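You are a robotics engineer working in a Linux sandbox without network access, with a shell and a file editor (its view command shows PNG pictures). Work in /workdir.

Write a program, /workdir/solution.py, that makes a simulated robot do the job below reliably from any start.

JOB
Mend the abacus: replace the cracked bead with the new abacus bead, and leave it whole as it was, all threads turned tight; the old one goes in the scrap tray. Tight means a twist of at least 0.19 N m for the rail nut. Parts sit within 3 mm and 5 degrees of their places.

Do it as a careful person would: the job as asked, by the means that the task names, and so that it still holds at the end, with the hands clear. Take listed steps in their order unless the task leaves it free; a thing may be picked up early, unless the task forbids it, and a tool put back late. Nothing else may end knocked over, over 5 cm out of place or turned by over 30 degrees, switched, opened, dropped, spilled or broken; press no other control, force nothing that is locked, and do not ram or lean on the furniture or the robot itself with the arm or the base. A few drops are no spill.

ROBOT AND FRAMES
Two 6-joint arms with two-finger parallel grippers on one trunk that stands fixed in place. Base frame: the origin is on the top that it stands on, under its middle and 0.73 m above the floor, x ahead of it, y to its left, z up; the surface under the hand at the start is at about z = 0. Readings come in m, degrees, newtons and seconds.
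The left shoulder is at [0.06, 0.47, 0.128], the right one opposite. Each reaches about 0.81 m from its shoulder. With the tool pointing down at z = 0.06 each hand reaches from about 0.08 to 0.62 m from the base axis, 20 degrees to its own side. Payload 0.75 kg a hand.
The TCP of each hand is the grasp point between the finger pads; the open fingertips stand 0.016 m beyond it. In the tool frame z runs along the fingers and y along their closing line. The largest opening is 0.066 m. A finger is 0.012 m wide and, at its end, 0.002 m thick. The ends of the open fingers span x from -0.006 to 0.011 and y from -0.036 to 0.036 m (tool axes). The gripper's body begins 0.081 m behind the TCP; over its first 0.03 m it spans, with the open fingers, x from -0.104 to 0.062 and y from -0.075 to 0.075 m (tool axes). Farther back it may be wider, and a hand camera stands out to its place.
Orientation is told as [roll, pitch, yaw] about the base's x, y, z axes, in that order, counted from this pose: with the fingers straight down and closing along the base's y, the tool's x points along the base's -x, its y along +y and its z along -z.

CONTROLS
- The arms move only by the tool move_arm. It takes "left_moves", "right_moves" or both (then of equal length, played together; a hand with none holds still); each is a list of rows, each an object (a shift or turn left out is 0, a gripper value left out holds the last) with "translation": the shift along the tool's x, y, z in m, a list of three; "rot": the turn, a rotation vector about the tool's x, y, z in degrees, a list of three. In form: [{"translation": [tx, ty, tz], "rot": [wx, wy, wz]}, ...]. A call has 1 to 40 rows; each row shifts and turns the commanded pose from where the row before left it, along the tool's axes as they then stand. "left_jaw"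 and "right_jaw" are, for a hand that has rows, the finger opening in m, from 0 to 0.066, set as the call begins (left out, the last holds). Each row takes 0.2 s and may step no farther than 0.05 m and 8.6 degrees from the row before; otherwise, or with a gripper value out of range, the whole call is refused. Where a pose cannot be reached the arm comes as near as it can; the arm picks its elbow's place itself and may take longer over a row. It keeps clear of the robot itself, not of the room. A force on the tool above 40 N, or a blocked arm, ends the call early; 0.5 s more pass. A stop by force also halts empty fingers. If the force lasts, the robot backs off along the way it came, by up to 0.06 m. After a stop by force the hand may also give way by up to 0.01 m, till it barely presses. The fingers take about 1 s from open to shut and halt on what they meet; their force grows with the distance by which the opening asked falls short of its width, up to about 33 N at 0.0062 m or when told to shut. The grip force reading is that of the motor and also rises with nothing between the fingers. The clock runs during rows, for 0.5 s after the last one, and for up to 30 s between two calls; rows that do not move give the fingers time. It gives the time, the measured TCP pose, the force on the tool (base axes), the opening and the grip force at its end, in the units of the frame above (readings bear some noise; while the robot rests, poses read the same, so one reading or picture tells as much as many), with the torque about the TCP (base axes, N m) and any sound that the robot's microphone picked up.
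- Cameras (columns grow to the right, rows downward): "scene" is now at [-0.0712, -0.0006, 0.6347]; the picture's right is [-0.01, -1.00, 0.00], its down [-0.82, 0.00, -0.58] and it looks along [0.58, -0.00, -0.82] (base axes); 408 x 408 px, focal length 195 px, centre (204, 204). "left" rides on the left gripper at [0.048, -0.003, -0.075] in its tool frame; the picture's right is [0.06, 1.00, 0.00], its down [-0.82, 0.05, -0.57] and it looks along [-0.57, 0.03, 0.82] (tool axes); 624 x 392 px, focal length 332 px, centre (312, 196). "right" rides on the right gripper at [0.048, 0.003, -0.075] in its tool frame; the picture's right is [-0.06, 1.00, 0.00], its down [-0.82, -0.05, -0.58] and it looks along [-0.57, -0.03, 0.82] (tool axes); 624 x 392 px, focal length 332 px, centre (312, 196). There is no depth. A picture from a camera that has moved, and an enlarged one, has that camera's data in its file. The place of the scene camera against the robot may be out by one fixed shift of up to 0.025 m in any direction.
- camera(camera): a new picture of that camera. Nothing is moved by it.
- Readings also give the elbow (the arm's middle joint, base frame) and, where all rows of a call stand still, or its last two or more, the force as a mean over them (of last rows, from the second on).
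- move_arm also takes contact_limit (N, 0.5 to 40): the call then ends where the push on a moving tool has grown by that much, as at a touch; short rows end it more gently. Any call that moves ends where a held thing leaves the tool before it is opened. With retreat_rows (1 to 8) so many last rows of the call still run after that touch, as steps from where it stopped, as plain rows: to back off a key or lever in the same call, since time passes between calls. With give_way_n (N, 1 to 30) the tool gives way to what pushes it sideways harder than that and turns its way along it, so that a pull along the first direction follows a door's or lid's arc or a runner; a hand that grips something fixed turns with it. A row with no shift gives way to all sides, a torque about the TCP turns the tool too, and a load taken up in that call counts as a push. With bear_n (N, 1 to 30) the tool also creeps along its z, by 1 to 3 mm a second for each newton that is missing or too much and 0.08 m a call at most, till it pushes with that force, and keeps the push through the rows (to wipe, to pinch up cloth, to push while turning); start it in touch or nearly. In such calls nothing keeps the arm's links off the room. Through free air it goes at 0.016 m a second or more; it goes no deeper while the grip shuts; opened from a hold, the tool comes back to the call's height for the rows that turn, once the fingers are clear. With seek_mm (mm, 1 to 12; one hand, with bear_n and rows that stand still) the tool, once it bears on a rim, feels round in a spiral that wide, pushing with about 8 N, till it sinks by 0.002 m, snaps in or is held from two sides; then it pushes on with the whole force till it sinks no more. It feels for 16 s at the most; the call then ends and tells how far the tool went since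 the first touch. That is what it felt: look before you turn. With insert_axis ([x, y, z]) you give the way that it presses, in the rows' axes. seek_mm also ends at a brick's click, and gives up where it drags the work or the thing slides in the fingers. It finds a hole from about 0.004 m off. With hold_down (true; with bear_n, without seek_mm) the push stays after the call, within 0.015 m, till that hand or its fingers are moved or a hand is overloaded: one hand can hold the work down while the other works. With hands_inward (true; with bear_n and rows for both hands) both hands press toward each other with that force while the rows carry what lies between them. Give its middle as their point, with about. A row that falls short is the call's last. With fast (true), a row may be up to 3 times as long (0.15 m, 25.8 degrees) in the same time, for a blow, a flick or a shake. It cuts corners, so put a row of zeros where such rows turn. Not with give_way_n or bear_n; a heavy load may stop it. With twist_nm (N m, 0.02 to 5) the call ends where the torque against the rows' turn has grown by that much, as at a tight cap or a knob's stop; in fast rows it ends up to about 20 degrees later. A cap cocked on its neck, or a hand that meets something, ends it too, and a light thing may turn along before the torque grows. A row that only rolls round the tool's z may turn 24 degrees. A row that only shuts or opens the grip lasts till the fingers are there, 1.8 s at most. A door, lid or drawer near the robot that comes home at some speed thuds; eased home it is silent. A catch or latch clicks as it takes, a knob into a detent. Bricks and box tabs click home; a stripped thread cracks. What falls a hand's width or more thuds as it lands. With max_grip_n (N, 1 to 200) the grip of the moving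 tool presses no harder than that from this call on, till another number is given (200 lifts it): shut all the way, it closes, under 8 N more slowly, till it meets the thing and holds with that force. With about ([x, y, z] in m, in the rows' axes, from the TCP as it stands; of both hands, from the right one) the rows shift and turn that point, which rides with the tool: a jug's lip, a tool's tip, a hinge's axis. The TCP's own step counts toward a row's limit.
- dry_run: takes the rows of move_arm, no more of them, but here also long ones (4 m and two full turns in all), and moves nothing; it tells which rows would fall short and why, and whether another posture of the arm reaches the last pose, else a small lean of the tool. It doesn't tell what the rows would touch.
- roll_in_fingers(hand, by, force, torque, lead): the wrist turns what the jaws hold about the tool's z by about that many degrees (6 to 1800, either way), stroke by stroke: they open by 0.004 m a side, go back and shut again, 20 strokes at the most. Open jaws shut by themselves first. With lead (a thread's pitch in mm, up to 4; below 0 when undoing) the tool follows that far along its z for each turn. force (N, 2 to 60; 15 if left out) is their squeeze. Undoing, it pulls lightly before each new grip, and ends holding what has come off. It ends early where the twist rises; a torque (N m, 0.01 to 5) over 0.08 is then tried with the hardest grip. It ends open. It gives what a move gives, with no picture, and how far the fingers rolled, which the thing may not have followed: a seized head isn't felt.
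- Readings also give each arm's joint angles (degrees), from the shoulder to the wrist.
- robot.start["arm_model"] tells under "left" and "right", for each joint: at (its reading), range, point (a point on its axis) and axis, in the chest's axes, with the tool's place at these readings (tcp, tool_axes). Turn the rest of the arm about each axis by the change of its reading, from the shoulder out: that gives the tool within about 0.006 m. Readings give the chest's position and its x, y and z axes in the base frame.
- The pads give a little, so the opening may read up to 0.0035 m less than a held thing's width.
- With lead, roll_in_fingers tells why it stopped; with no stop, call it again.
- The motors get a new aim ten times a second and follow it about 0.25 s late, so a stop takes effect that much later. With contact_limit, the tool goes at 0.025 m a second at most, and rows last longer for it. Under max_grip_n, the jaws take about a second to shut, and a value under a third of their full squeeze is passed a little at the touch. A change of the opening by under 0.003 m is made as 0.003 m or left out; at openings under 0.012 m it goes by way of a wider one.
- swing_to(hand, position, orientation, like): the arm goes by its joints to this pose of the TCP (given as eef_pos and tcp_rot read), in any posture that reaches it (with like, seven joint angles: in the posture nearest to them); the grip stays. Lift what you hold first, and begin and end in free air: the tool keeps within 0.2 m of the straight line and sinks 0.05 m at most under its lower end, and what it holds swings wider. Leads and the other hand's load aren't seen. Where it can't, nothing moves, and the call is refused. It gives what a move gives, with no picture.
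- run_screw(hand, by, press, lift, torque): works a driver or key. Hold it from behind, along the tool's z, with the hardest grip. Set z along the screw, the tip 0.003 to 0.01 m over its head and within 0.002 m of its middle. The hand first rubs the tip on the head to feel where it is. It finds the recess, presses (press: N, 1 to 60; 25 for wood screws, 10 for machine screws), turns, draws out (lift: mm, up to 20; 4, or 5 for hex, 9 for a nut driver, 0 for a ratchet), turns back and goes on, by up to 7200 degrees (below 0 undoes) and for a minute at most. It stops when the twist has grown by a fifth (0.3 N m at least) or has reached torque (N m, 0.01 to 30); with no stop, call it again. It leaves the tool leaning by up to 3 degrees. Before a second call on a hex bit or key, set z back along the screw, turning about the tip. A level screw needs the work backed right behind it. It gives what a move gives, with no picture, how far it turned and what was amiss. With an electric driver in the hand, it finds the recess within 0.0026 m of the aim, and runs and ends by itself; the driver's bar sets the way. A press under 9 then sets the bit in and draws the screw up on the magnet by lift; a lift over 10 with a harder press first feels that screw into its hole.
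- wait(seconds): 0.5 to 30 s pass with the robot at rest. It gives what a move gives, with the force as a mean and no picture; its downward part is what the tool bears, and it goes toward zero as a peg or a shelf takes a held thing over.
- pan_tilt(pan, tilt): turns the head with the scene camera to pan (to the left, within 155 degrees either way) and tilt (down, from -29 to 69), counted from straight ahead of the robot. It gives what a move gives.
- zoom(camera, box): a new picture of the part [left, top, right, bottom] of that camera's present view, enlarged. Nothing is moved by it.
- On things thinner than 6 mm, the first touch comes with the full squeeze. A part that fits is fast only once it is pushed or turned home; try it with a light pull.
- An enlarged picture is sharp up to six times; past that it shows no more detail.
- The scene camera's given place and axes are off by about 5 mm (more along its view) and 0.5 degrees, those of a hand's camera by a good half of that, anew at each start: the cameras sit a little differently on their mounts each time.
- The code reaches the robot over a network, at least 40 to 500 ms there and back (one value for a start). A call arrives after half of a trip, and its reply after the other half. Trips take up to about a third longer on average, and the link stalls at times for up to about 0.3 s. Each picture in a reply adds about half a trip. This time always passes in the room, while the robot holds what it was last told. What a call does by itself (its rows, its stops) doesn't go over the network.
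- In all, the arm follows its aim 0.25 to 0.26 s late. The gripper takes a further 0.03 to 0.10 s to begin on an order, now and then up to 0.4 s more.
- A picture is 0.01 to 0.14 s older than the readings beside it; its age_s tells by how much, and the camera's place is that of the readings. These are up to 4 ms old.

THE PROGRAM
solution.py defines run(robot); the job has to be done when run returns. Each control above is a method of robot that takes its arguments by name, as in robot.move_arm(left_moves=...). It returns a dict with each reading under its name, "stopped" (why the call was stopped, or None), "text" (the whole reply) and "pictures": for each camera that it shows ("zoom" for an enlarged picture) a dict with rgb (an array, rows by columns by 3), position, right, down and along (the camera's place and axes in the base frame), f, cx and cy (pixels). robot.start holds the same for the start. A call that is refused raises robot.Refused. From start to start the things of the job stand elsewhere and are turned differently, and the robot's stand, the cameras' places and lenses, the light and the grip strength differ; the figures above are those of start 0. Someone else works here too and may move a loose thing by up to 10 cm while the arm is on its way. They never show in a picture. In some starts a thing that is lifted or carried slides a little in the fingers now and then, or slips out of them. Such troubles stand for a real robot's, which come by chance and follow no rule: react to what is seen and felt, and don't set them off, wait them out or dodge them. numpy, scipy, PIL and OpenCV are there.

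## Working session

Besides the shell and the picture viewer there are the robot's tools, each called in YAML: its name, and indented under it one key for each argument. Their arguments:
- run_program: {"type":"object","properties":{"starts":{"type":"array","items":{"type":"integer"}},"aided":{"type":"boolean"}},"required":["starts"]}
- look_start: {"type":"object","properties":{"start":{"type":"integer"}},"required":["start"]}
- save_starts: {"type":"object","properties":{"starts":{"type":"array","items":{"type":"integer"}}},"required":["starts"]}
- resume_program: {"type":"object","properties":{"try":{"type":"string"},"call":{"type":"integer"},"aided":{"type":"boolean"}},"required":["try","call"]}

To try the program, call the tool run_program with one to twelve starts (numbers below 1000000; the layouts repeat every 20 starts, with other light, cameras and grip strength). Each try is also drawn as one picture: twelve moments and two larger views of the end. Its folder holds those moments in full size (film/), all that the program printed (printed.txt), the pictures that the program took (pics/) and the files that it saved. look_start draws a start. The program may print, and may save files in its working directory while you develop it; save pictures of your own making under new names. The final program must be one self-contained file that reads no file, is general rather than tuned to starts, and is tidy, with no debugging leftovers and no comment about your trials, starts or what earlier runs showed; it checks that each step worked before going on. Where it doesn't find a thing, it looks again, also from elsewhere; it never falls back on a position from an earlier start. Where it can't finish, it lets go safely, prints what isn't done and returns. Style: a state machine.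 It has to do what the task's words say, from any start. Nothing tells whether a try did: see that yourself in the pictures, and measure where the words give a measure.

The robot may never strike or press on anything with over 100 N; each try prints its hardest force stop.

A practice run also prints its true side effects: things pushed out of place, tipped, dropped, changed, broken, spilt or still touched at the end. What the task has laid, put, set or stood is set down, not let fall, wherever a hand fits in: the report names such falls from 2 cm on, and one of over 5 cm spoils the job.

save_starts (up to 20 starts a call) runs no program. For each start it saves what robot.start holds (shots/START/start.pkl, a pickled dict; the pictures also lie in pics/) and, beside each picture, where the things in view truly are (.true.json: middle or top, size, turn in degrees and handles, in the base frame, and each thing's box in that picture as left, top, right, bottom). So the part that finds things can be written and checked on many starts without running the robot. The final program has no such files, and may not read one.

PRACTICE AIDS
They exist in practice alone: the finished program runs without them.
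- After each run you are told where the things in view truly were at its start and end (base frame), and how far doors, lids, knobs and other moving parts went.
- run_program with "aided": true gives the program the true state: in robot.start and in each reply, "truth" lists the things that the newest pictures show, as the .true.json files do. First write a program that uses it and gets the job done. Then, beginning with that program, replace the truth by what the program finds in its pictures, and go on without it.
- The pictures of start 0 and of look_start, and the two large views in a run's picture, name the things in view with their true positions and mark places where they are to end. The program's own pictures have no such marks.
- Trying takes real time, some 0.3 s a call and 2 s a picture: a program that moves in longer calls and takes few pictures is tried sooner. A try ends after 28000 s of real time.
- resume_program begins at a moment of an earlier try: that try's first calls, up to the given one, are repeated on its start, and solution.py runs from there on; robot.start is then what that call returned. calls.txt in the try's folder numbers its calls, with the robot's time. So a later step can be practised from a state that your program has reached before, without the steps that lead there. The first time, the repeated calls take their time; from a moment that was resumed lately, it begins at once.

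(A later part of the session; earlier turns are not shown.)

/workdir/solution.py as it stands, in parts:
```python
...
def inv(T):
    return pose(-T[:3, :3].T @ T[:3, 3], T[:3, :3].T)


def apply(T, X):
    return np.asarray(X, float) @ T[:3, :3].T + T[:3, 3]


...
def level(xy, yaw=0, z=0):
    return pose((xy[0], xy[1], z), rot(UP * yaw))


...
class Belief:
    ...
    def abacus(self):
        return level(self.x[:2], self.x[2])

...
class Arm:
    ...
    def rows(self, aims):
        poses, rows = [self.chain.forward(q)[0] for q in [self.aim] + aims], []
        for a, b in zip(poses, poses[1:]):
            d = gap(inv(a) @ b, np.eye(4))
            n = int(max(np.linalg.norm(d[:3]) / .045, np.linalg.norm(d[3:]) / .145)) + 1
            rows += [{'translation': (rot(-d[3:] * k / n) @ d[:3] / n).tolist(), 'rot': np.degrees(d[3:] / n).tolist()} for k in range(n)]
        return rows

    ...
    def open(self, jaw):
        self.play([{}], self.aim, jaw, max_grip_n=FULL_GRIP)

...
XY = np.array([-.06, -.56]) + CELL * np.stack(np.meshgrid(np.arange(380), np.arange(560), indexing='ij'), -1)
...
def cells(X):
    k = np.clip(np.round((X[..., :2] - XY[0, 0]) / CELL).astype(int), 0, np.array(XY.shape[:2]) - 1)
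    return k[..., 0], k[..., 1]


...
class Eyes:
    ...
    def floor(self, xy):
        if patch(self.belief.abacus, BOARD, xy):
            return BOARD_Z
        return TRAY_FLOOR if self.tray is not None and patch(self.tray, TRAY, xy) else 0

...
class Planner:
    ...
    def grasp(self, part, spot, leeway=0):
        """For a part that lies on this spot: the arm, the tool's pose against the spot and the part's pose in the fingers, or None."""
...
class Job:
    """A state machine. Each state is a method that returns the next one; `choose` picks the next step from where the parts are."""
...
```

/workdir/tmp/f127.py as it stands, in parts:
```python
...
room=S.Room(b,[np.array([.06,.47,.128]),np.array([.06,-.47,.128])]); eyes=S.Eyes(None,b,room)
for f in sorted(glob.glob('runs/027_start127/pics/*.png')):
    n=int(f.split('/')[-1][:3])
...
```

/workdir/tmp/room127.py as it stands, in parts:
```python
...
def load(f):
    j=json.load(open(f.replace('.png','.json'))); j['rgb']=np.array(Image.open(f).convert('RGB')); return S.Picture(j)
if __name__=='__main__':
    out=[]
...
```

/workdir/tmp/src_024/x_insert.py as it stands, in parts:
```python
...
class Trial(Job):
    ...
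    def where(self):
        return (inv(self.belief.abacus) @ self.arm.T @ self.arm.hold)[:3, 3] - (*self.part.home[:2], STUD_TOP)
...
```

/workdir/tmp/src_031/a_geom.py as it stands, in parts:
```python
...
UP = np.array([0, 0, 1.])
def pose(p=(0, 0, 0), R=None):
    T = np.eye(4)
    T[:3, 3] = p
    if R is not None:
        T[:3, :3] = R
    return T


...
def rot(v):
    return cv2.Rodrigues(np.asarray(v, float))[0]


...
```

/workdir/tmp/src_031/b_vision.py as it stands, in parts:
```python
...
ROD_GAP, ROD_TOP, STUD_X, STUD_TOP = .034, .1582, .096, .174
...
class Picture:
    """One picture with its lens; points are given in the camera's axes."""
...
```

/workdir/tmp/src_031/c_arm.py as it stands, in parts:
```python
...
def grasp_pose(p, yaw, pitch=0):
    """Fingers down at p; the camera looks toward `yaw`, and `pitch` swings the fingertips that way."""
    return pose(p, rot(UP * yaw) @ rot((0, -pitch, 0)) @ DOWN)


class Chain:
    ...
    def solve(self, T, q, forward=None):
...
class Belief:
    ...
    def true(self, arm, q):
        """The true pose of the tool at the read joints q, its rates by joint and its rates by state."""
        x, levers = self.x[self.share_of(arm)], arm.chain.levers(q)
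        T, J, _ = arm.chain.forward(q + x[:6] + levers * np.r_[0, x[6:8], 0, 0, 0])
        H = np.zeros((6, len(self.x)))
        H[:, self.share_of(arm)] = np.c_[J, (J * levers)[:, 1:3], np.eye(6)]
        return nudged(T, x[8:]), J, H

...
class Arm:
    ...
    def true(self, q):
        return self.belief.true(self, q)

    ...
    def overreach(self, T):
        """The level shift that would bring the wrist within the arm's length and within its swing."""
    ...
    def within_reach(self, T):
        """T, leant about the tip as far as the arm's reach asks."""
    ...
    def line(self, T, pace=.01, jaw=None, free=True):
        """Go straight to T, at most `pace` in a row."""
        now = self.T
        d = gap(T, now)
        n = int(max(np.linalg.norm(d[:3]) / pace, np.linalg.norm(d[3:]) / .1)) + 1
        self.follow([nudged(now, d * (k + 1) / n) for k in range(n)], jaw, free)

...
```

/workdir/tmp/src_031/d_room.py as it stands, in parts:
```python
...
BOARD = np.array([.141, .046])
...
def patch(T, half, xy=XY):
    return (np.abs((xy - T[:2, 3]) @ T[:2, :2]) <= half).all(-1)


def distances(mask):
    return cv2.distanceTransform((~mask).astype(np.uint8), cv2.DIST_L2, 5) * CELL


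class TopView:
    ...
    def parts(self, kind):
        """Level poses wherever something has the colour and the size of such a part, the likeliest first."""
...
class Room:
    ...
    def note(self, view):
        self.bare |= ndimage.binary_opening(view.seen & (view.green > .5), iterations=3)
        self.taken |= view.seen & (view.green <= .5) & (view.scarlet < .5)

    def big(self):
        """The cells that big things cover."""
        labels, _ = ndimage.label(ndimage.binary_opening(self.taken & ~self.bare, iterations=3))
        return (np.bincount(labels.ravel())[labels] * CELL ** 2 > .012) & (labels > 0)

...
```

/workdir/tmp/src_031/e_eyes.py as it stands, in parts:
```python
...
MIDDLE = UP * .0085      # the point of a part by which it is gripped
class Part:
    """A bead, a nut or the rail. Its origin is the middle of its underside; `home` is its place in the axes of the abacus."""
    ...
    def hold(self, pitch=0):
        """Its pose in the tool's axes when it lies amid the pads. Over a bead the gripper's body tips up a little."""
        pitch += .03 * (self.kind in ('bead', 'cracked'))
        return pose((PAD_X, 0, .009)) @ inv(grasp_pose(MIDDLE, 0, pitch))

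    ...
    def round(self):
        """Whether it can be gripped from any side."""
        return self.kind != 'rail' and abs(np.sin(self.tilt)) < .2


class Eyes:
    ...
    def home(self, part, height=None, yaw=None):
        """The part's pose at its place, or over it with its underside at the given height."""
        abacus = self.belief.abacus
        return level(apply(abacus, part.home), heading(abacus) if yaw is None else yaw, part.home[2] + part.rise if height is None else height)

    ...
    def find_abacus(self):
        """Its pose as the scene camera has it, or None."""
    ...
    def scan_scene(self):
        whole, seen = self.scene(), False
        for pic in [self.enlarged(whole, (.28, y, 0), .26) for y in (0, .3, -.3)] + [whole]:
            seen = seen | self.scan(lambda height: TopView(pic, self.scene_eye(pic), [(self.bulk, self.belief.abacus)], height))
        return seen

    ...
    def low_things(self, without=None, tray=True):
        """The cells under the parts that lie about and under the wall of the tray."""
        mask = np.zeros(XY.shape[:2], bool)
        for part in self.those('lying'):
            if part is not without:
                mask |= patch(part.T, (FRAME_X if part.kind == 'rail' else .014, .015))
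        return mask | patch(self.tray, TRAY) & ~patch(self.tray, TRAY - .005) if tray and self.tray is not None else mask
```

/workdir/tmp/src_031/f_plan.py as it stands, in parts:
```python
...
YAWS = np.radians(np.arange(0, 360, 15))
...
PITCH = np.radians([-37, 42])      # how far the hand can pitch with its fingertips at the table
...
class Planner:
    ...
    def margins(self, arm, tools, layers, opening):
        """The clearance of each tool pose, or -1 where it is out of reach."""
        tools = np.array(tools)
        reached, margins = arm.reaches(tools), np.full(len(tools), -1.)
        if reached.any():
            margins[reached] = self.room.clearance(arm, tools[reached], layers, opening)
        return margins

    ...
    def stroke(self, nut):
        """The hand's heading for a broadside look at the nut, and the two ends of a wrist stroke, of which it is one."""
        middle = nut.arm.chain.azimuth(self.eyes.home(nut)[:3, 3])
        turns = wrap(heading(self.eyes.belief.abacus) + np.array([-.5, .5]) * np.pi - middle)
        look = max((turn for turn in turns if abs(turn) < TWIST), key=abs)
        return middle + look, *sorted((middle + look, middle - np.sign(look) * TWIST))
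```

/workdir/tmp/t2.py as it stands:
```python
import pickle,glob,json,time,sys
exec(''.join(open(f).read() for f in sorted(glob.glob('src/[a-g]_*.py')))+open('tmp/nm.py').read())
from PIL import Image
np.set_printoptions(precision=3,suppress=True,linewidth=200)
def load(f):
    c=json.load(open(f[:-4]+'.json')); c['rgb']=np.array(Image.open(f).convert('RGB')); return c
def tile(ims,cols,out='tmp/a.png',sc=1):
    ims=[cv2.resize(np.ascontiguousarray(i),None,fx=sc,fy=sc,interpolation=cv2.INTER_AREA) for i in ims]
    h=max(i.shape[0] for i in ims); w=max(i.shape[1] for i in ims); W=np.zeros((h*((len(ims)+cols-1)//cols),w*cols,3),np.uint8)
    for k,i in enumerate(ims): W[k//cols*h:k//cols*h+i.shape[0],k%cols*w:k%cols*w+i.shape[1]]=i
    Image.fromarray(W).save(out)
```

```bash
cd /workdir; cat tmp/cover.py; cat tmp/plan2.py | head -60; grep -h "DROP\|FAIL" runs/02[0-9]*/log.txt runs/01[5-9]*/log.txt 2>/dev/null | wc -l; grep -H "FAIL" runs/0[12]*/log.txt | cut -c1-200
```

```text
exec(open('tmp/t2.py').read())
class R:
    class Refused(Exception): pass
    def __init__(s, n): s.start = pickle.load(open(f'shots/{n}/start.pkl','rb'))
ims = []
for n, c in [(0,(.338,.1)),(3,(.188,.15)),(4,(.288,0)),(12,(.238,.05))]:
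    job = Job(R(n)); job.belief.x[:3] = *c, -np.pi/2
    eyes, plan = job.eyes, job.plan; layers = job.room.layers(np.zeros(XY.shape[:2], bool))
    part = eyes.nuts[0]
    grips = np.array([raised(level((0,0), yaw) @ inv(part.hold(p)), .001+.004*abs(np.sin(p))) for yaw in YAWS for p in np.r_[np.radians(np.arange(-30,31,10)), PITCH]])
    xs, ys = np.arange(-.2,.2,.008), np.arange(-.24,.24,.008); M = np.zeros((len(xs), len(ys), 3), np.uint8)
    for i, dx in enumerate(xs):
        for j, dy in enumerate(ys):
            xy = np.add(c, (dx, dy)); fl = eyes.floor(xy); under = cells(xy)
            if abs(dx) < .028 and abs(dy) < .13: M[i,j] = 90; continue
            if abs(dx) > .12 and abs(dy) > .2 or (abs(dx) > .1 and (i+j) % 2): continue
            L = [(fl - .006 if away[under] == 0 and h < fl + .025 else h, away) for h, away in layers]
            tools = level(xy, 0, fl) @ grips; lvl = 0
            for arm in job.arms:
                cl = job.room.clearance(arm, tools, L, .039) > .002
                fa, bend, roll = arm.chain.wrist_angles(tools)
                base = (np.linalg.norm(arm.overreach(tools), axis=-1) < .001)
                lvl = max(lvl, 4*(cl & arm.reaches(tools)).any(), 3*(cl & base & (bend>.3) & (bend<2.1) & (np.abs(roll)<TWIST) & (fa<1.9)).any(), 2*(cl & base).any(), 1*cl.any())
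            M[i,j] = [(255,0,255),(255,0,0),(255,140,0),(255,255,0),(0,200,0)][lvl]
    ims.append(cv2.resize(M[::-1,::-1], None, fx=8, fy=8, interpolation=cv2.INTER_NEAREST))
tile(ims, 2)
exec(open('tmp/t2.py').read())
import collections
class R:
    class Refused(Exception): pass
    def __init__(s, n): s.start = pickle.load(open(f'shots/{n}/start.pkl','rb'))
rng = np.random.default_rng(int(sys.argv[1])); res = collections.Counter()
for n, c in [(0,(.338,.1)),(3,(.188,.15)),(4,(.288,0)),(11,(.288,.1)),(6,(.238,.1))]:
    job = Job(R(0)); job.belief.x[:3] = *c, -np.pi/2; job.room.bare[:] = (XY[...,0] > -.03) & (XY[...,0] < .68)
    leaf = patch(level((.6,.35)), (.08,.17)); job.room.taken |= leaf; job.room.bare &= ~leaf
    eyes, plan = job.eyes, job.plan; eyes.tray = level((.3,-.2))
    w = min(job.arms, key=lambda arm: np.linalg.norm(job.belief.abacus[:3,3] - arm.chain.shoulder))
    for p in eyes.parts: p.arm = w
    for k in range(int(sys.argv[2])):
        part = [eyes.nuts[0], eyes.rail, eyes.beads[0,3], eyes.rail][k % 4]
        while True:
            xy = eyes.home(part)[:2,3] + rng.normal(0, (.09, .05)); yaw = -np.pi/2 + rng.normal(0, .4) if part.kind == 'rail' else rng.uniform(-3,3)
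            loc = np.abs(apply(inv(job.belief.abacus) @ level(xy, yaw), part.spine))
            if xy[0] > .03 and xy[0] < .5 and not ((loc[:,0] < .117+.013) & (loc[:,1] < .027+.015)).any(): break
        tilt = rng.choice([0, np.pi/2, np.pi]) if part.kind == 'nut' else rng.choice([0, 0, np.pi/2]) * (part.kind != 'rail')
        part.where, part.T, part.tilt = 'lying', level(xy, yaw, eyes.floor(xy)), tilt
        t = time.time(); g = plan.grasp(part, part.T); end = 'ok'
        if not g:
            s = plan.shove(part); end = 'shove' if s else 'none'
            print(c, part.kind, (xy*1000).round(), '%.0f' % np.degrees(yaw), end, s and (s[0].hand, (s[1][:3,3]*1000).round(), (s[2][:3,3]*1000).round(), '%.0f' % np.degrees(np.arccos(-s[1][2,2]))), '%.1fs' % (time.time()-t))
        part.where = 'abacus'; res[part.kind == 'rail', end] += 1
print(sorted(res.items()))
189
runs/021_start60/log.txt: 583.9 FAIL the cracked bead lies out of reach ('lying', array([ 122.97, -464.69,    0.  ]), 0)
runs/021_start60/log.txt:1369.3 FAIL there were too many attempts with the bead ('lying', array([175.63, 439.98,   0.  ]), np.float64(0.0019273353659335379))
runs/021_start62/log.txt: 303.1 FAIL the near rail nut was not found ('lost', array([323.65, 319.64, 119.06]), np.float64(0.007725877493956882))
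runs/021_start62/log.txt: 605.2 FAIL the cracked bead lies out of reach ('lying', array([  1.05, 430.44,   0.  ]), 0)
runs/021_start62/log.txt: 949.6 FAIL there were too many attempts with the new bead ('hand', array([212.12, 238.07,   0.  ]), np.float64(0.003545417350699813))
runs/021_start62/log.txt:1021.0 FAIL the arms keep stopping (stopped in row 6 (left hand): the force on the tool passed its limit at 50 N (the readings are from after the stop); the commanded pose is 
runs/021_start62/log.txt:1026.2 FAIL the arms keep stopping (stopped in row 7 (left hand): the force on the tool passed its limit at 42 N (the readings are from after the stop); the commanded pose is 
runs/021_start62/log.txt:1031.1 FAIL the arms keep stopping (stopped in row 6 (left hand): the force on the tool passed its limit at 47 N (the readings are from after the stop); the commanded pose is 
runs/021_start63/log.txt: 483.7 FAIL the far rail nut was not found ('lost', array([239.55,  82.33, 197.85]), np.float64(0.026746047961263727))
runs/021_start63/log.txt: 629.9 FAIL the bead was not found ('lost', array([188.84, 152.71, 171.22]), np.float64(0.025851315372337584))
runs/021_start64/log.txt: 456.8 FAIL the rail was not found ('lost', array([286.13,   5.04, 188.51]), np.float64(-0.02612364849173723))
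runs/021_start65/log.txt: 566.2 FAIL there were too many attempts with the bead ('abacus', False, 0)
runs/021_start69/log.txt: 479.3 FAIL the rail was not found ('lost', array([281.73,   1.25, 180.84]), np.float64(0.01482753543083602))
runs/021_start71/log.txt: 941.8 FAIL the rail was not found ('lost', array([163.19, 181.02,   0.  ]), 0)
runs/021_start72/log.txt: 540.5 FAIL the bead lies out of reach ('lying', array([210.1 ,  94.33,   6.91]), np.float64(-1.3024705766125132e-05))
runs/021_start72/log.txt: 594.9 FAIL the bead lies out of reach ('lying', array([210.14,  94.27,   6.44]), np.float64(-9.996159643631864e-05))
runs/021_start72/log.txt: 600.4 FAIL the rail lies out of reach ('lying', array([ 49.35, 148.89,   0.  ]), np.float64(0.0015552176643895694))
runs/021_start73/log.txt: 578.5 FAIL the bead lies out of reach ('lying', array([225.34, 159.17,   0.  ]), np.float64(-6.88743400043034e-05))
runs/021_start73/log.txt: 842.7 FAIL the rail was not found ('lost', array([ 572.05, -542.14,    0.  ]), 0)
runs/021_start74/log.txt: 473.2 FAIL the cracked bead lies out of reach ('lying', array([406.29, 381.35,   0.  ]), np.float64(0.7034775259298702))
runs/021_start74/log.txt: 851.6 FAIL the bead was not found ('lost', array([227.76, 304.21, 120.73]), np.float64(3.5461107617593674e-05))
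runs/021_start75/log.txt: 521.0 FAIL the cracked bead lies out of reach ('lying', array([237.32, 111.39,   0.  ]), np.float64(0.7302546482609062))
runs/021_start75/log.txt: 824.9 FAIL the near rail nut lies out of reach ('lying', array([405.25, 205.92,   0.  ]), np.float64(-3.1409237948097783))
runs/021_start75/log.txt:1178.8 FAIL there were too many attempts with the far rail nut ('lying', array([199.18, 161.39,   0.  ]), np.float64(-0.0005153332661335494))
runs/022_start80/log.txt: 560.7 FAIL there were too many attempts with the new bead ('lost', array([341.16, 103.01,  70.53]), np.float64(-0.0013288020861517624))
runs/022_start82/log.txt: 697.1 FAIL there were too many attempts with the new bead ('lost', array([335.97, 101.32,  70.63]), np.float64(0.00014191658188810914))
runs/022_start82/log.txt: 993.0 FAIL the rail was not found within reach ('lost', array([254.9 , 139.61,   0.  ]), np.float64(0.0021674888772024365))
runs/022_start83/log.txt: 438.0 FAIL there were too many attempts with the new bead ('lost', array([198.62, 149.57,  70.64]), np.float64(-0.004968773918556873))
runs/022_start83/log.txt: 674.7 FAIL the rail was not found within reach ('lost', array([ 490.56, -540.35,    0.  ]), 0)
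runs/022_start84/log.txt:1475.2 FAIL the far rail nut was not found within reach ('lost', array([272.36, -92.65, 198.45]), np.float64(0.010408670323992444))
runs/022_start85/log.txt: 484.2 FAIL there were too many attempts with the new bead ('lost', array([330.57, 151.56,  70.21]), np.float64(-0.0009613963271030125))
runs/022_start85/log.txt:1017.0 FAIL the near rail nut was not found within reach ('lost', array([313.55, 274.21, 194.28]), np.float64(0.00653585860905738))
runs/022_start85/log.txt:1229.5 FAIL the far rail nut was not found within reach ('lost', array([307.53, 135.39,   7.72]), np.float64(1.570521281187034))
runs/022_start86/log.txt: 693.4 FAIL the new bead was not found within reach ('lost', array([564.77,  65.7 ,   0.  ]), 0)
runs/022_start86/log.txt: 944.2 FAIL the rail was not found within reach ('lost', array([ 22.81, 149.43,   0.  ]), np.float64(-0.0026490264322882396))
runs/022_start88/log.txt: 587.5 FAIL there were too many attempts with the new bead ('lost', array([243.6 ,  98.3 ,  70.57]), np.float64(-0.0012340341954293812))
runs/022_start88/log.txt: 836.0 FAIL the rail was not found within reach ('lost', array([118.08, 162.4 ,   0.  ]), np.float64(0.0015351710950642827))
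runs/022_start91/log.txt: 567.9 FAIL there were too many attempts with the new bead ('lost', array([290.58, 100.58,  70.49]), np.float64(0.005837668720083237))
runs/022_start91/log.txt:1341.2 FAIL the far rail nut was not found within reach ('lost', array([217.85,   1.65,   0.  ]), np.float64(3.1414621506763862))
```

```bash
cd /workdir; cat > tmp/cover2.py <<'EOF'
import sys,pickle,time,importlib,collections; sys.path.insert(0,'.'); sys.path.insert(0,'tmp')
S=importlib.import_module(sys.argv[1]); globals().update(vars(S))
from PIL import Image
class R:
    class Refused(Exception): pass
    def __init__(s, n): s.start = pickle.load(open(f'shots/{n}/start.pkl','rb'))
rng=np.random.default_rng(0); rows=[]
kinds=sys.argv[2].split(',')
for kind in kinds:
  ims=[]
  for c in [(.338,.1),(.188,.15),(.288,0),(.238,.1)]:
    job=Job(R(0)); job.belief.x[:3]=*c,-np.pi/2
    eyes,plan=job.eyes,job.plan
    w=min(job.arms,key=lambda arm:np.linalg.norm(job.belief.abacus[:3,3]-arm.chain.shoulder))
    for p in eyes.parts: p.arm=w
    part=eyes.rail if kind.startswith('rail') else eyes.nuts[0]
    cache={}; raw=job.room.layers
    def layers(low,leeway=0):
        if leeway not in cache: cache[leeway]=raw(low,leeway)
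        return cache[leeway]
    job.room.layers=layers; eyes.low_things=lambda *a,**k: np.zeros(XY.shape[:2],bool)
    xs,ys=np.arange(-.02,.56,.02),np.arange(-.3,.56,.02); M=np.zeros((len(xs),len(ys),3),np.uint8)
    for i,x in enumerate(xs):
        for j,y in enumerate(ys):
            xy=np.array([x,y]); yaw={'rail':-np.pi/2+rng.normal(0,.3),'railx':rng.normal(0,.3)}.get(kind,rng.uniform(-3,3))
            X=apply(level(xy,yaw),part.spine); loc=np.abs(apply(inv(job.belief.abacus),X))
            if ((loc[:,0]<.119+.013)&(loc[:,1]<.016+.014)).any() or (np.linalg.norm(X[:,:2],axis=1)<.06).any() or min(np.linalg.norm(X[:,:2]-a.chain.shoulder[:2],axis=1).min() for a in job.arms)<.115:
                M[i,j]=90; continue
            part.where,part.T,part.tilt='lying',level(xy,yaw,eyes.floor(xy)),np.pi/2*(kind=='side')
            M[i,j]=(0,200,0) if plan.grasp(part,part.T) else (255,255,0) if plan.grasp(part,part.T,leeway=.03) else (255,0,0)
            if not job.room.in_reach[cells(np.r_[xy,0])]: M[i,j,2]=200
    ims.append(np.pad(cv2.resize(M[::-1,::-1],None,fx=9,fy=9,interpolation=cv2.INTER_NEAREST),((3,3),(3,3),(0,0))))
  rows.append(np.hstack(ims))
Image.fromarray(np.vstack(rows)).save(sys.argv[3])
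EOF
cp solution.py tmp/sol031.py; time (OMP_NUM_THREADS=1 python3 tmp/cover2.py sol031 rail,railx tmp/c1.png & OMP_NUM_THREADS=1 python3 tmp/cover2.py sol031 nut tmp/c2.png; wait); python3 -c "
from PIL import Image; import numpy as np
Image.fromarray(np.vstack([np.array(Image.open(f)) for f in ('tmp/c1.png','tmp/c2.png')])).save('tmp/a.png')"
```

```text
real	2m28.588s
user	4m2.699s
sys	0m0.200s
```

View /workdir/tmp/a.png

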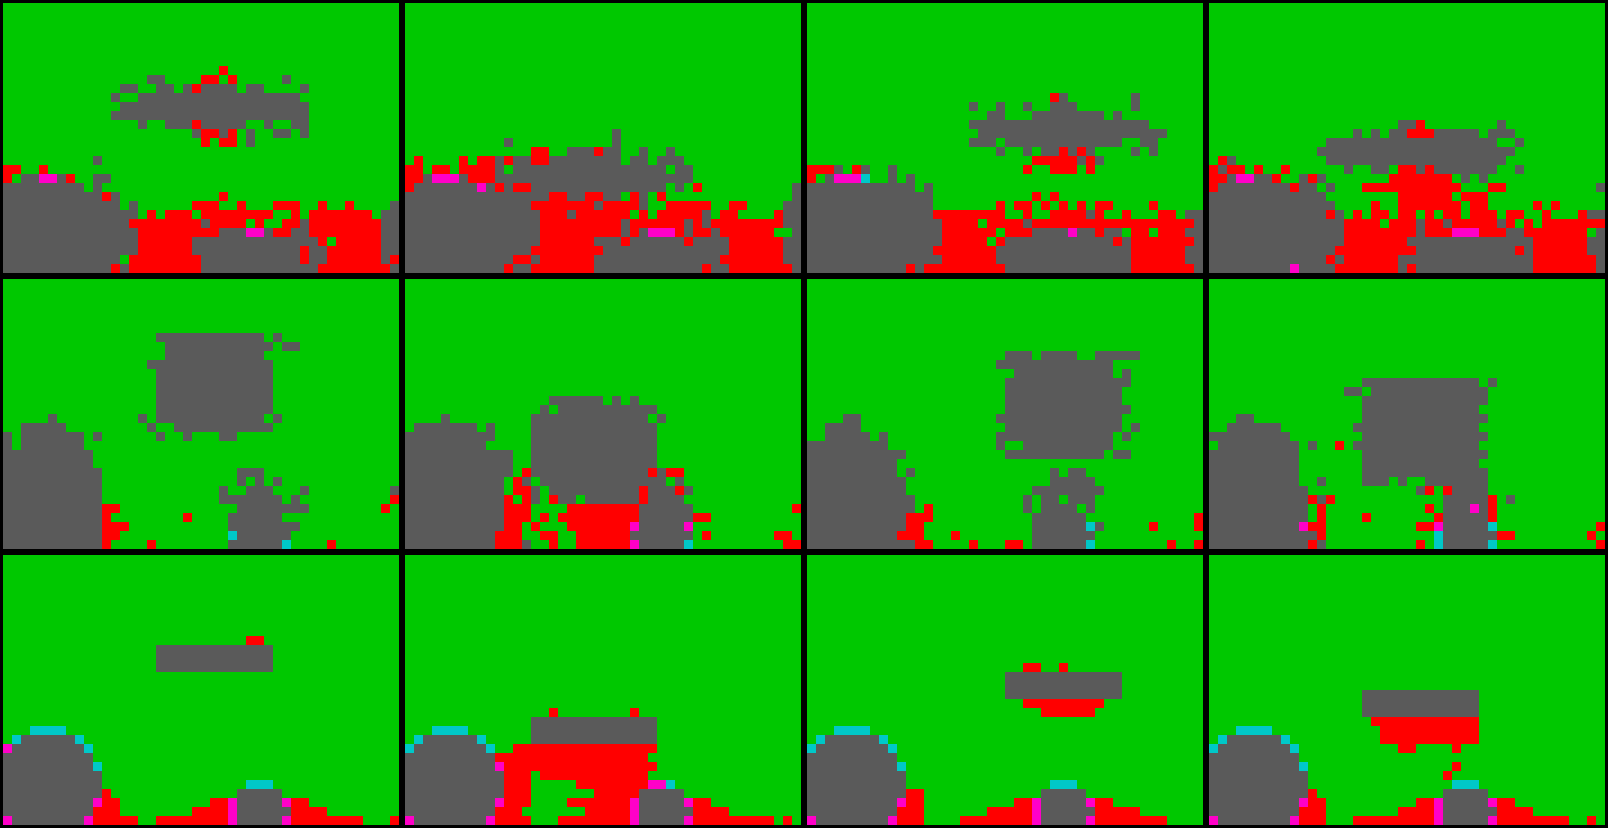

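```bash
cd /workdir; grep -H "left the tool\|fingers are empty" runs/0[123]*/printed.txt | grep -v "^runs/02[1289]\|^runs/030\|^runs/025\|^runs/026" | sed 's/runs\///; s/\/printed.txt//; s/stopped in//; s/the held thing left the tool/LEFT/' | cut -c1-130; ls runs | cut -c1-3 | uniq -c | tr '\n' ' '; ls runs/024_start112 runs/023*/ | head -20 | tr '\n' ' '
```

```text
024_start112:Interrupted in pick_up (near rail nut):  row 5 (left hand): LEFT
024_start122:Interrupted in unscrew (far rail nut):  row 6 (left hand): LEFT
024_start122:Interrupted in unscrew (far rail nut):  row 8 (left hand): LEFT
024_start122:Interrupted in unscrew (far rail nut):  row 8 (left hand): LEFT
024_start123:Interrupted in set_down (rail):  row 5 (left hand): LEFT
024_start123:Interrupted in pick_up (far rail nut):  row 6 (left hand): LEFT
027_start126:Interrupted in lift_nut (far rail nut):  row 1 (left hand): LEFT
027_start126:Interrupted in lift_nut (far rail nut):  row 6 (left hand): LEFT
027_start126:Interrupted in set_down (far rail nut):  row 8 (left hand): LEFT
027_start127:Interrupted in set_down (bead):  row 24 (left hand): LEFT
027_start127:Interrupted in take_off (cracked bead):  row 12 (left hand): LEFT
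027_start129:Interrupted in set_down (rail):  row 6 (left hand): LEFT
027_start129:Interrupted in set_down (bead):  row 4 (left hand): LEFT
027_start129:Interrupted in put_on (rail):  row 13 (left hand): LEFT
027_start133:Interrupted in set_down (far rail nut):  row 6 (left hand): LEFT
027_start133:Interrupted in take_off (rail):  row 7 (left hand): LEFT
031_start138:Interrupted in set_down (far rail nut):  row 24 (left hand): LEFT
031_start138:Interrupted in put_on (bead):  row 6 (left hand): LEFT
031_start141:Interrupted in set_down (bead):  row 22 (left hand): LEFT
031_start146:Interrupted in put_on (rail):  row 6 (left hand): LEFT
031_start147:Interrupted in set_down (new bead):  row 24 (right hand): LEFT
      1 002       1 003       3 004       6 005       3 006       1 007       3 008      12 009       1 010       4 011       6 012       1 013       1 014       1 015       1 016      12 017       6 018      12 019       2 020      12 021      12 022      12 023      12 024      10 025      10 026      12 027       1 028       1 029       3 030      12 031 runs/023_start100/: calls.txt film film.png log.pkl log.txt pics printed.txt room.png solution.py v001.jpg v002.jpg v003.jpg v004.jpg v005.jpg v006.jpg v007.jpg v008.jpg v009.jpg v010.jpg 
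```

```bash
cd /workdir; python3 -c "
from PIL import Image
import glob
fs=['start0/pics/000_scene.png']+[f'shots/{n}/pics/000_scene.png' for n in (1,2,3,4,5)]
fs=[f for f in fs if glob.glob(f)]
print(fs)
o=Image.new('RGB',(1500,1000))
for k,f in enumerate(fs[:6]):
    im=Image.open(f).convert('RGB').crop((50,0,350,200)).resize((750,500),Image.LANCZOS) 
    if k<4: o.paste(im,((k%2)*750,(k//2)*500))
o.save('tmp/a.png')
"
```

```text
['start0/pics/000_scene.png', 'shots/1/pics/000_scene.png', 'shots/2/pics/000_scene.png', 'shots/3/pics/000_scene.png', 'shots/4/pics/000_scene.png', 'shots/5/pics/000_scene.png']
```

View /workdir/tmp/a.png

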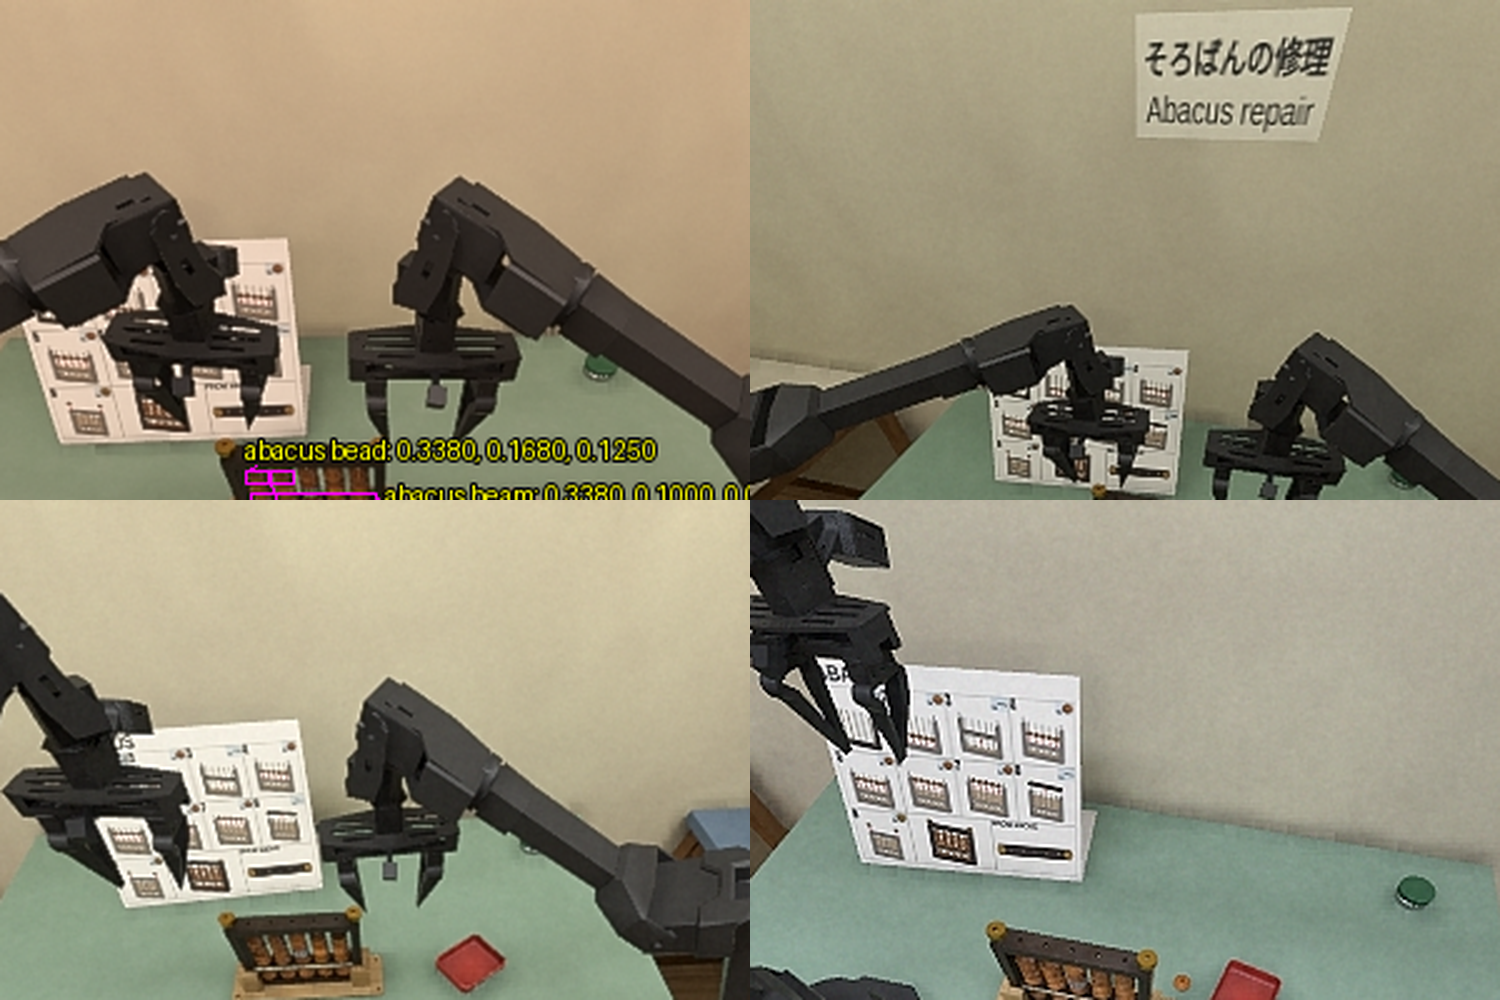

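```bash
cd /workdir; python3 - <<'EOF'
import json,glob,collections
c=collections.Counter()
for n in range(20):
    j=json.load(open(glob.glob(f'shots/{n}/**/000_scene.true.json',recursive=True)[0]))
    th=j if isinstance(j,list) else j.get('things',j)
    b=[t for t in th if 'beam' in t.get('name','')]
    print(n,[ {k:v for k,v in t.items() if k in('middle','top')} for t in b][:1],end='; ')
EOF
cat > tmp/cover3.py <<'EOF'
import sys,pickle,time; sys.path.insert(0,'.'); sys.path.insert(0,'tmp')
import sol031 as S; from sol031 import *
from PIL import Image
class R:
    class Refused(Exception): pass
    def __init__(s, n): s.start = pickle.load(open(f'shots/{n}/start.pkl','rb'))
ims=[]
P=np.r_[np.radians(np.arange(-30,31,10)),PITCH]
for c in [(.188,.15),(.188,.1),(.238,.1),(.238,.05),(.288,0),(.288,.1)]:
    job=Job(R(0)); job.belief.x[:3]=*c,-np.pi/2
    eyes,plan=job.eyes,job.plan; part=eyes.nuts[0]
    layers=job.room.layers(np.zeros(XY.shape[:2],bool))
    layers=[(h,a) for h,a in layers if h!=.2]+[(.2,distances(job.room.span<.07)),(.015,distances(job.room.bases))]
    sets=[]
    for rolls in ([0],[-.17,.17],[-.35,.35],[-.52,.52],[-.7,.7]):
        sets.append(np.array([level((0,0),yaw)@pose(MIDDLE+UP*(.001+.004*abs(np.sin(p))+.012*abs(np.sin(r))),rot((r,0,0)))@pose(-MIDDLE)@inv(part.hold(p)) for yaw in YAWS for p in P for r in rolls]))
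    xs,ys=np.arange(-.2,-.02,.01),np.arange(-.2,.2,.01); M=np.zeros((len(xs),len(ys),3),np.uint8)
    for i,dx in enumerate(xs):
        for j,dy in enumerate(ys):
            xy=np.add(c,(dx,dy)); fl=eyes.floor(xy); under=cells(xy)
            if np.linalg.norm(xy)<.06: M[i,j]=90; continue
            L=[(fl-.006 if away[under]==0 and h<fl+.025 else h,away) for h,away in layers if h>.01]
            M[i,j]=(255,0,0)
            for col,grips in zip([(0,200,0),(0,200,200),(0,80,255),(255,255,0),(255,140,0)],sets):
                if any(plan.margins(arm,level(xy,0,fl)@grips,L,.039).max()>.002 for arm in job.arms): M[i,j]=col; break
    ims.append(np.pad(cv2.resize(M[::-1,::-1],None,fx=12,fy=12,interpolation=cv2.INTER_NEAREST),((3,3),(3,3),(0,0))))
Image.fromarray(np.vstack([np.hstack(ims[:3]),np.hstack(ims[3:])])).save('tmp/a.png')
EOF
time OMP_NUM_THREADS=1 python3 tmp/cover3.py
```

```text
0 [{}]; 1 [{}]; 2 [{}]; 3 [{}]; 4 [{}]; 5 [{}]; 6 [{}]; 7 [{}]; 8 [{}]; 9 [{}]; 10 [{}]; 11 [{}]; 12 [{}]; 13 [{}]; 14 [{}]; 15 [{}]; 16 [{}]; 17 [{}]; 18 [{}]; 19 [{}]; 
real	0m24.430s
user	0m24.312s
sys	0m0.095s
```

View /workdir/tmp/a.png

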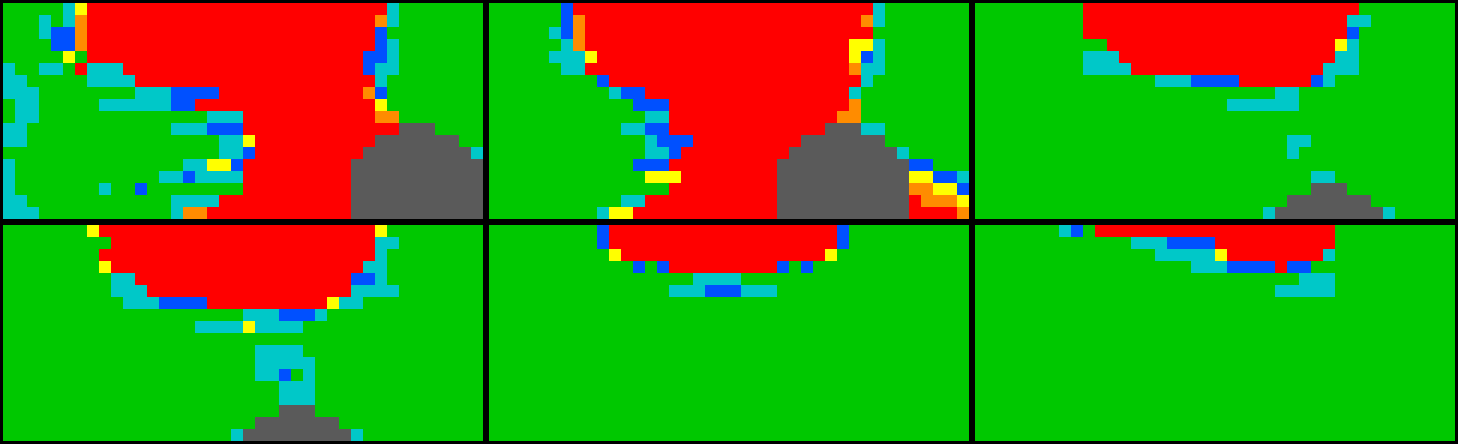

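```bash
cd /workdir; head -c 900 shots/6/pics/000_scene.true.json; echo; ls runs/031_start146/pics | head -24 | grep png | tr '\n' ' '
cat > tmp/spots.py <<'EOF'
import sys,pickle,time,importlib,json,glob; sys.path.insert(0,'.'); sys.path.insert(0,'tmp')
S=importlib.import_module(sys.argv[1]); globals().update(vars(S))
from PIL import Image
class R:
    class Refused(Exception): pass
    def __init__(s, n): s.start = pickle.load(open(f'shots/{n}/start.pkl','rb'))
def load(f,table=None):
    j=json.load(open(f.replace('.png','.json'))); j['rgb']=np.array(Image.open(f).convert('RGB')); return Picture(j,table) if table is not None else Picture(j)
class Cam:
    """serves the saved scene pictures of a run in their order"""
    def __init__(s,files): s.files=files
    def get(s,key):
        while key not in s.files[0]: s.files.pop(0)
        f=s.files.pop(0); j=json.load(open(f.replace('.png','.json'))); j['rgb']=np.array(Image.open(f).convert('RGB')); return {'pictures':{key:j}}
    def camera(s,camera): return s.get('scene')
    def zoom(s,**k): return s.get('zoom')
def setup(n):
    run=glob.glob(f'runs/0[23][71]_start{[s for s in range(128,148) if s%20==n][0]}')[0]
    job=Job(R(n)); eyes=job.eyes
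    eyes.robot=Cam(sorted(glob.glob(run+'/pics/*.png'))[3:])
    T=eyes.find_abacus(); job.belief.x[:3]=*T[:2,3],-np.pi/2
    new=Part('bead','new bead',(0,0,0),'lost'); eyes.parts.append(new)
    eyes.scan_scene()
    w=min(job.arms,key=lambda arm:np.linalg.norm(job.belief.abacus[:3,3]-arm.chain.shoulder))
    for p in eyes.parts: p.arm=w
    for nut in eyes.nuts:
        T=eyes.home(nut,STUD_TOP)@inv(nut.hold())
        nut.arm=min(job.arms,key=lambda arm:np.linalg.norm(arm.overreach(T))+.008*(arm is not w))
    return job,w
if __name__=='__main__':
  ims=[]
  for n in map(int,sys.argv[3].split(',')):
    job,w=setup(n); eyes,plan=job.eyes,job.plan
    job.room.bare|=patch(job.belief.abacus@pose((0,.1,0)),(.2,.11))&~patch(job.belief.abacus,BOARD)&(XY[...,0]<.44)
    im=np.where(job.room.bare[...,None],(170,210,170),(110,110,110)).astype(np.uint8); im[job.room.big()]=(60,60,60); im[patch(job.belief.abacus,BOARD)]=(200,150,60); im[eyes.low_things()]=(220,0,0)
    px=lambda X:tuple(int(v) for v in cells(np.asarray(X))[::-1]); o=[]
    for part in [*eyes.nuts,eyes.rail,eyes.beads[0,3],eyes.beads[0,2]]:
        arm=part.arm; arm.load,arm.hold=part,part.hold()
        yaw=plan.stroke(part)[0] if part.kind=='nut' else None
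        arm.q=arm.chain.solve(arm.within_reach(eyes.home(part,.2,yaw)@inv(arm.hold)),arm.chain.solve(grasp_pose((.25,.25*arm.side,.25),0),arm.chain.zero))
        spot=plan.spot(arm,eyes.home(part)[:2,3]); arm.load=None
        if spot is None: o.append('NONE'); continue
        part.where='lying'; part.note(spot)
        col={'nut':(255,220,0),'rail':(0,0,0),'bead':(0,0,255)}[part.kind]
        cv2.line(im,px(eyes.home(part)[:3,3]),px(spot[:3,3]),col,1); X=apply(spot,part.spine); cv2.line(im,px(X[0]),px(X[-1]),col,13)
        o.append('%d,%d'%tuple(spot[:2,3]*1000))
    print(n,(job.belief.x[:2]*1000).round(),*o)
    ims.append(np.pad(im[::-1,::-1][60:,:400],((2,2),(2,2),(0,0))))
  Image.fromarray(np.vstack([np.hstack(ims[k:k+5]) for k in range(0,len(ims),5)])).save(sys.argv[2])
EOF
cat > tmp/both.sh <<'EOF'
OMP_NUM_THREADS=1 python3 tmp/spots.py $1 tmp/c1.png 0,1,2,3,4,5,6,7,8,9 > tmp/o1.txt & OMP_NUM_THREADS=1 python3 tmp/spots.py $1 tmp/c2.png 10,11,12,13,14,15,16,17,18,19 > tmp/o2.txt; wait; cat tmp/o1.txt tmp/o2.txt
python3 -c "
from PIL import Image; import numpy as np
im=Image.fromarray(np.vstack([np.array(Image.open(f)) for f in ('tmp/c1.png','tmp/c2.png')])); im.resize((1600,int(im.size[1]*1600/im.size[0]))).save('tmp/a.png')"
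EOF
time sh tmp/both.sh sol031
```

```text
{"time_s": 0.0, "things": [{"name": "abacus beam", "centre": [0.238, 0.1, 0.059], "size": [0.175, 0.024, 0.012], "yaw": -90.0, "tilt": 0, "foot_top_z": [0.053, 0.065], "box": [142, 210, 192, 220]}, {"name": "abacus bead", "centre": [0.238, 0.168, 0.125], "size": [0.029, 0.029, 0.017], "yaw": -90.0, "tilt": 0, "foot_top_z": [0.116, 0.133], "box": [138, 206, 147, 211]}, {"name": "abacus bead", "centre": [0.238, 0.1, 0.125], "size": [0.029, 0.029, 0.017], "yaw": -90.0, "tilt": 0, "foot_top_z": [0.116, 0.133], "box": [160, 205, 168, 209]}, {"name": "abacus bead", "centre": [0.238, 0.066, 0.125], "size": [0.029, 0.029, 0.017], "yaw": -90.0, "tilt": 0, "foot_top_z": [0.116, 0.133], "box": [170, 204, 179, 209]}, {"name": "abacus rail", "centre": [0.238, 0.1, 0.156], "size": [0.208, 0.03, 0.014], "yaw": -90.0, "tilt": 0, "foot_top_z": [0.149, 0.163], "box": [126, 193, 196, 208]}, {"name": "rail 
000_left.png 000_right.png 000_scene.png 003_left.png 007_right.png 009_scene.png 010_zoom.png 011_scene.png 012_zoom.png 013_zoom.png 014_zoom.png 016_left.png 
real	0m0.508s
user	0m0.816s
sys	0m0.106s
```

View /workdir/tmp/a.png

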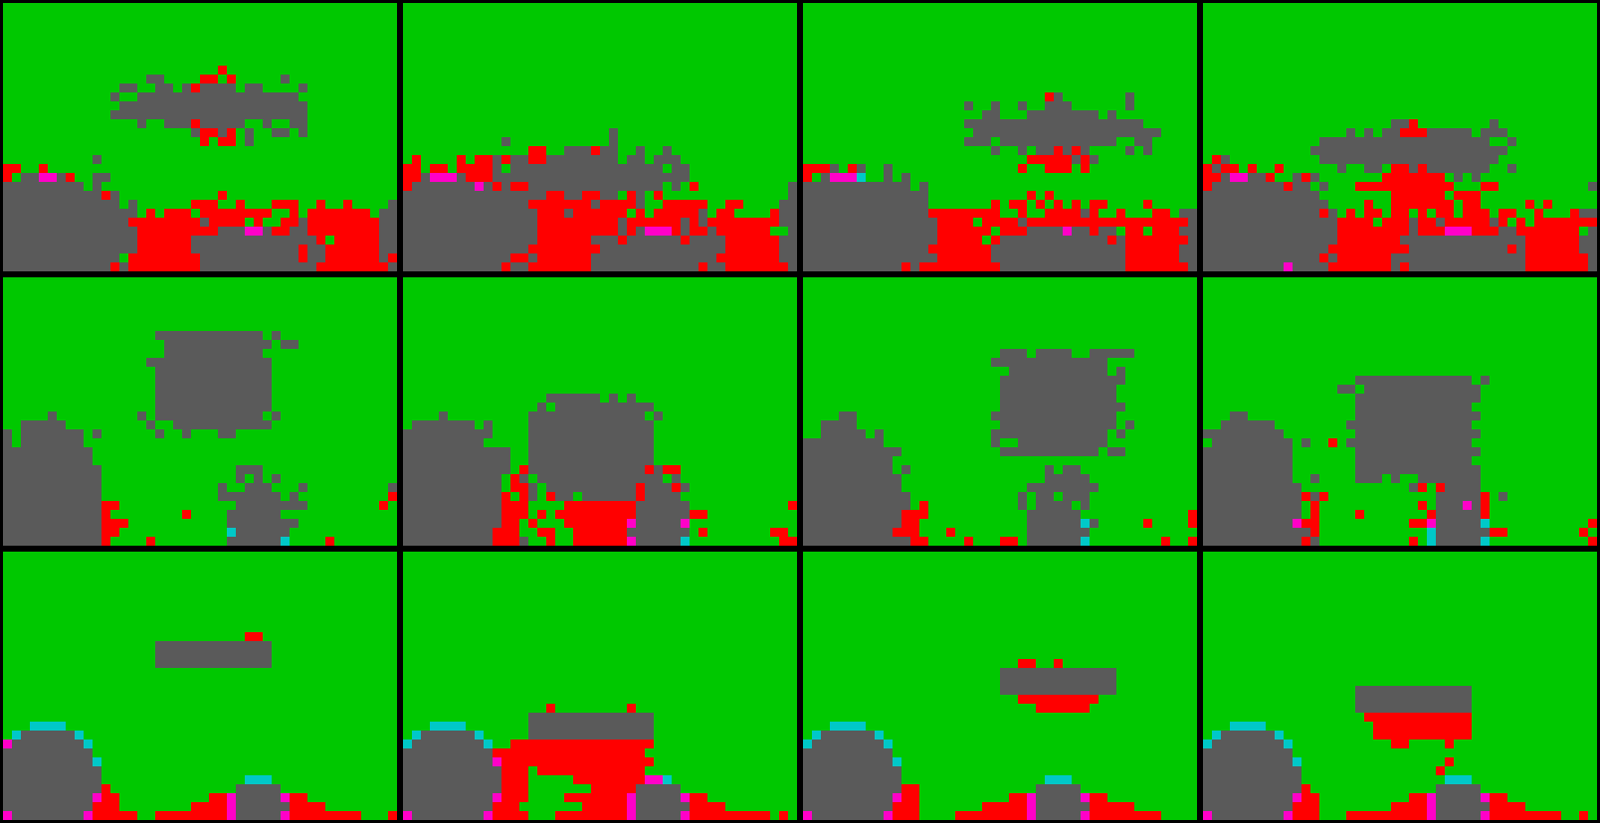

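```bash
cd /workdir; OMP_NUM_THREADS=1 python3 tmp/spots.py sol031 tmp/c1.png 0,1,2,3,4 2>&1 | tail -20
```

```text
(no output)
```

```bash
cd /workdir; sed -i "s/globals().update(vars(S))/globals().update({k:v for k,v in vars(S).items() if k[:2]!='__'})/" tmp/spots.py; time sh tmp/both.sh sol031 2>&1 | tail -30
```

```text
0 [347.  99.] 228,191 164,159 244,287 212,95 404,352
1 [347. 101.] 228,207 164,159 324,319 164,240 340,399
2 [337. 105.] 228,207 164,159 308,319 164,240 212,63
3 [198. 155.] 324,256 324,111 404,128 324,175 484,128
4 [293.  -0.] 244,207 244,-208 148,-192 276,-272 516,-176
5 [336. 146.] 308,368 180,159 148,240 388,368 212,95
6 [237.  88.] 276,303 132,207 308,463 372,-16 340,111
7 [341. 106.] 228,207 164,159 244,303 212,95 212,16
8 [238.  93.] 260,303 388,79 132,240 356,16 452,47
9 [277.   1.] 228,207 180,-176 148,175 388,47 244,287
10 [339.  95.] 228,191 228,0 148,175 244,272 308,319
11 [291. 112.] 180,207 180,31 260,335 308,415 420,384
12 [233.  51.] 132,207 196,-160 260,272 324,319 292,384
13 [288. 148.] 180,240 180,159 404,143 164,79 276,352
14 [186.  91.] 308,191 324,111 244,303 388,79 308,31
15 [329.  97.] 212,191 212,0 132,207 276,303 196,95
16 [344. 107.] 228,207 164,159 308,319 148,240 212,95
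17 [342. 101.] 228,207 164,159 308,319 164,240 212,95
18 [292. 153.] 180,256 180,159 516,175 404,159 404,79
19 [327. 103.] 212,207 212,16 132,207 228,287 292,319
real	0m23.500s
user	0m44.455s
sys	0m1.126s
```

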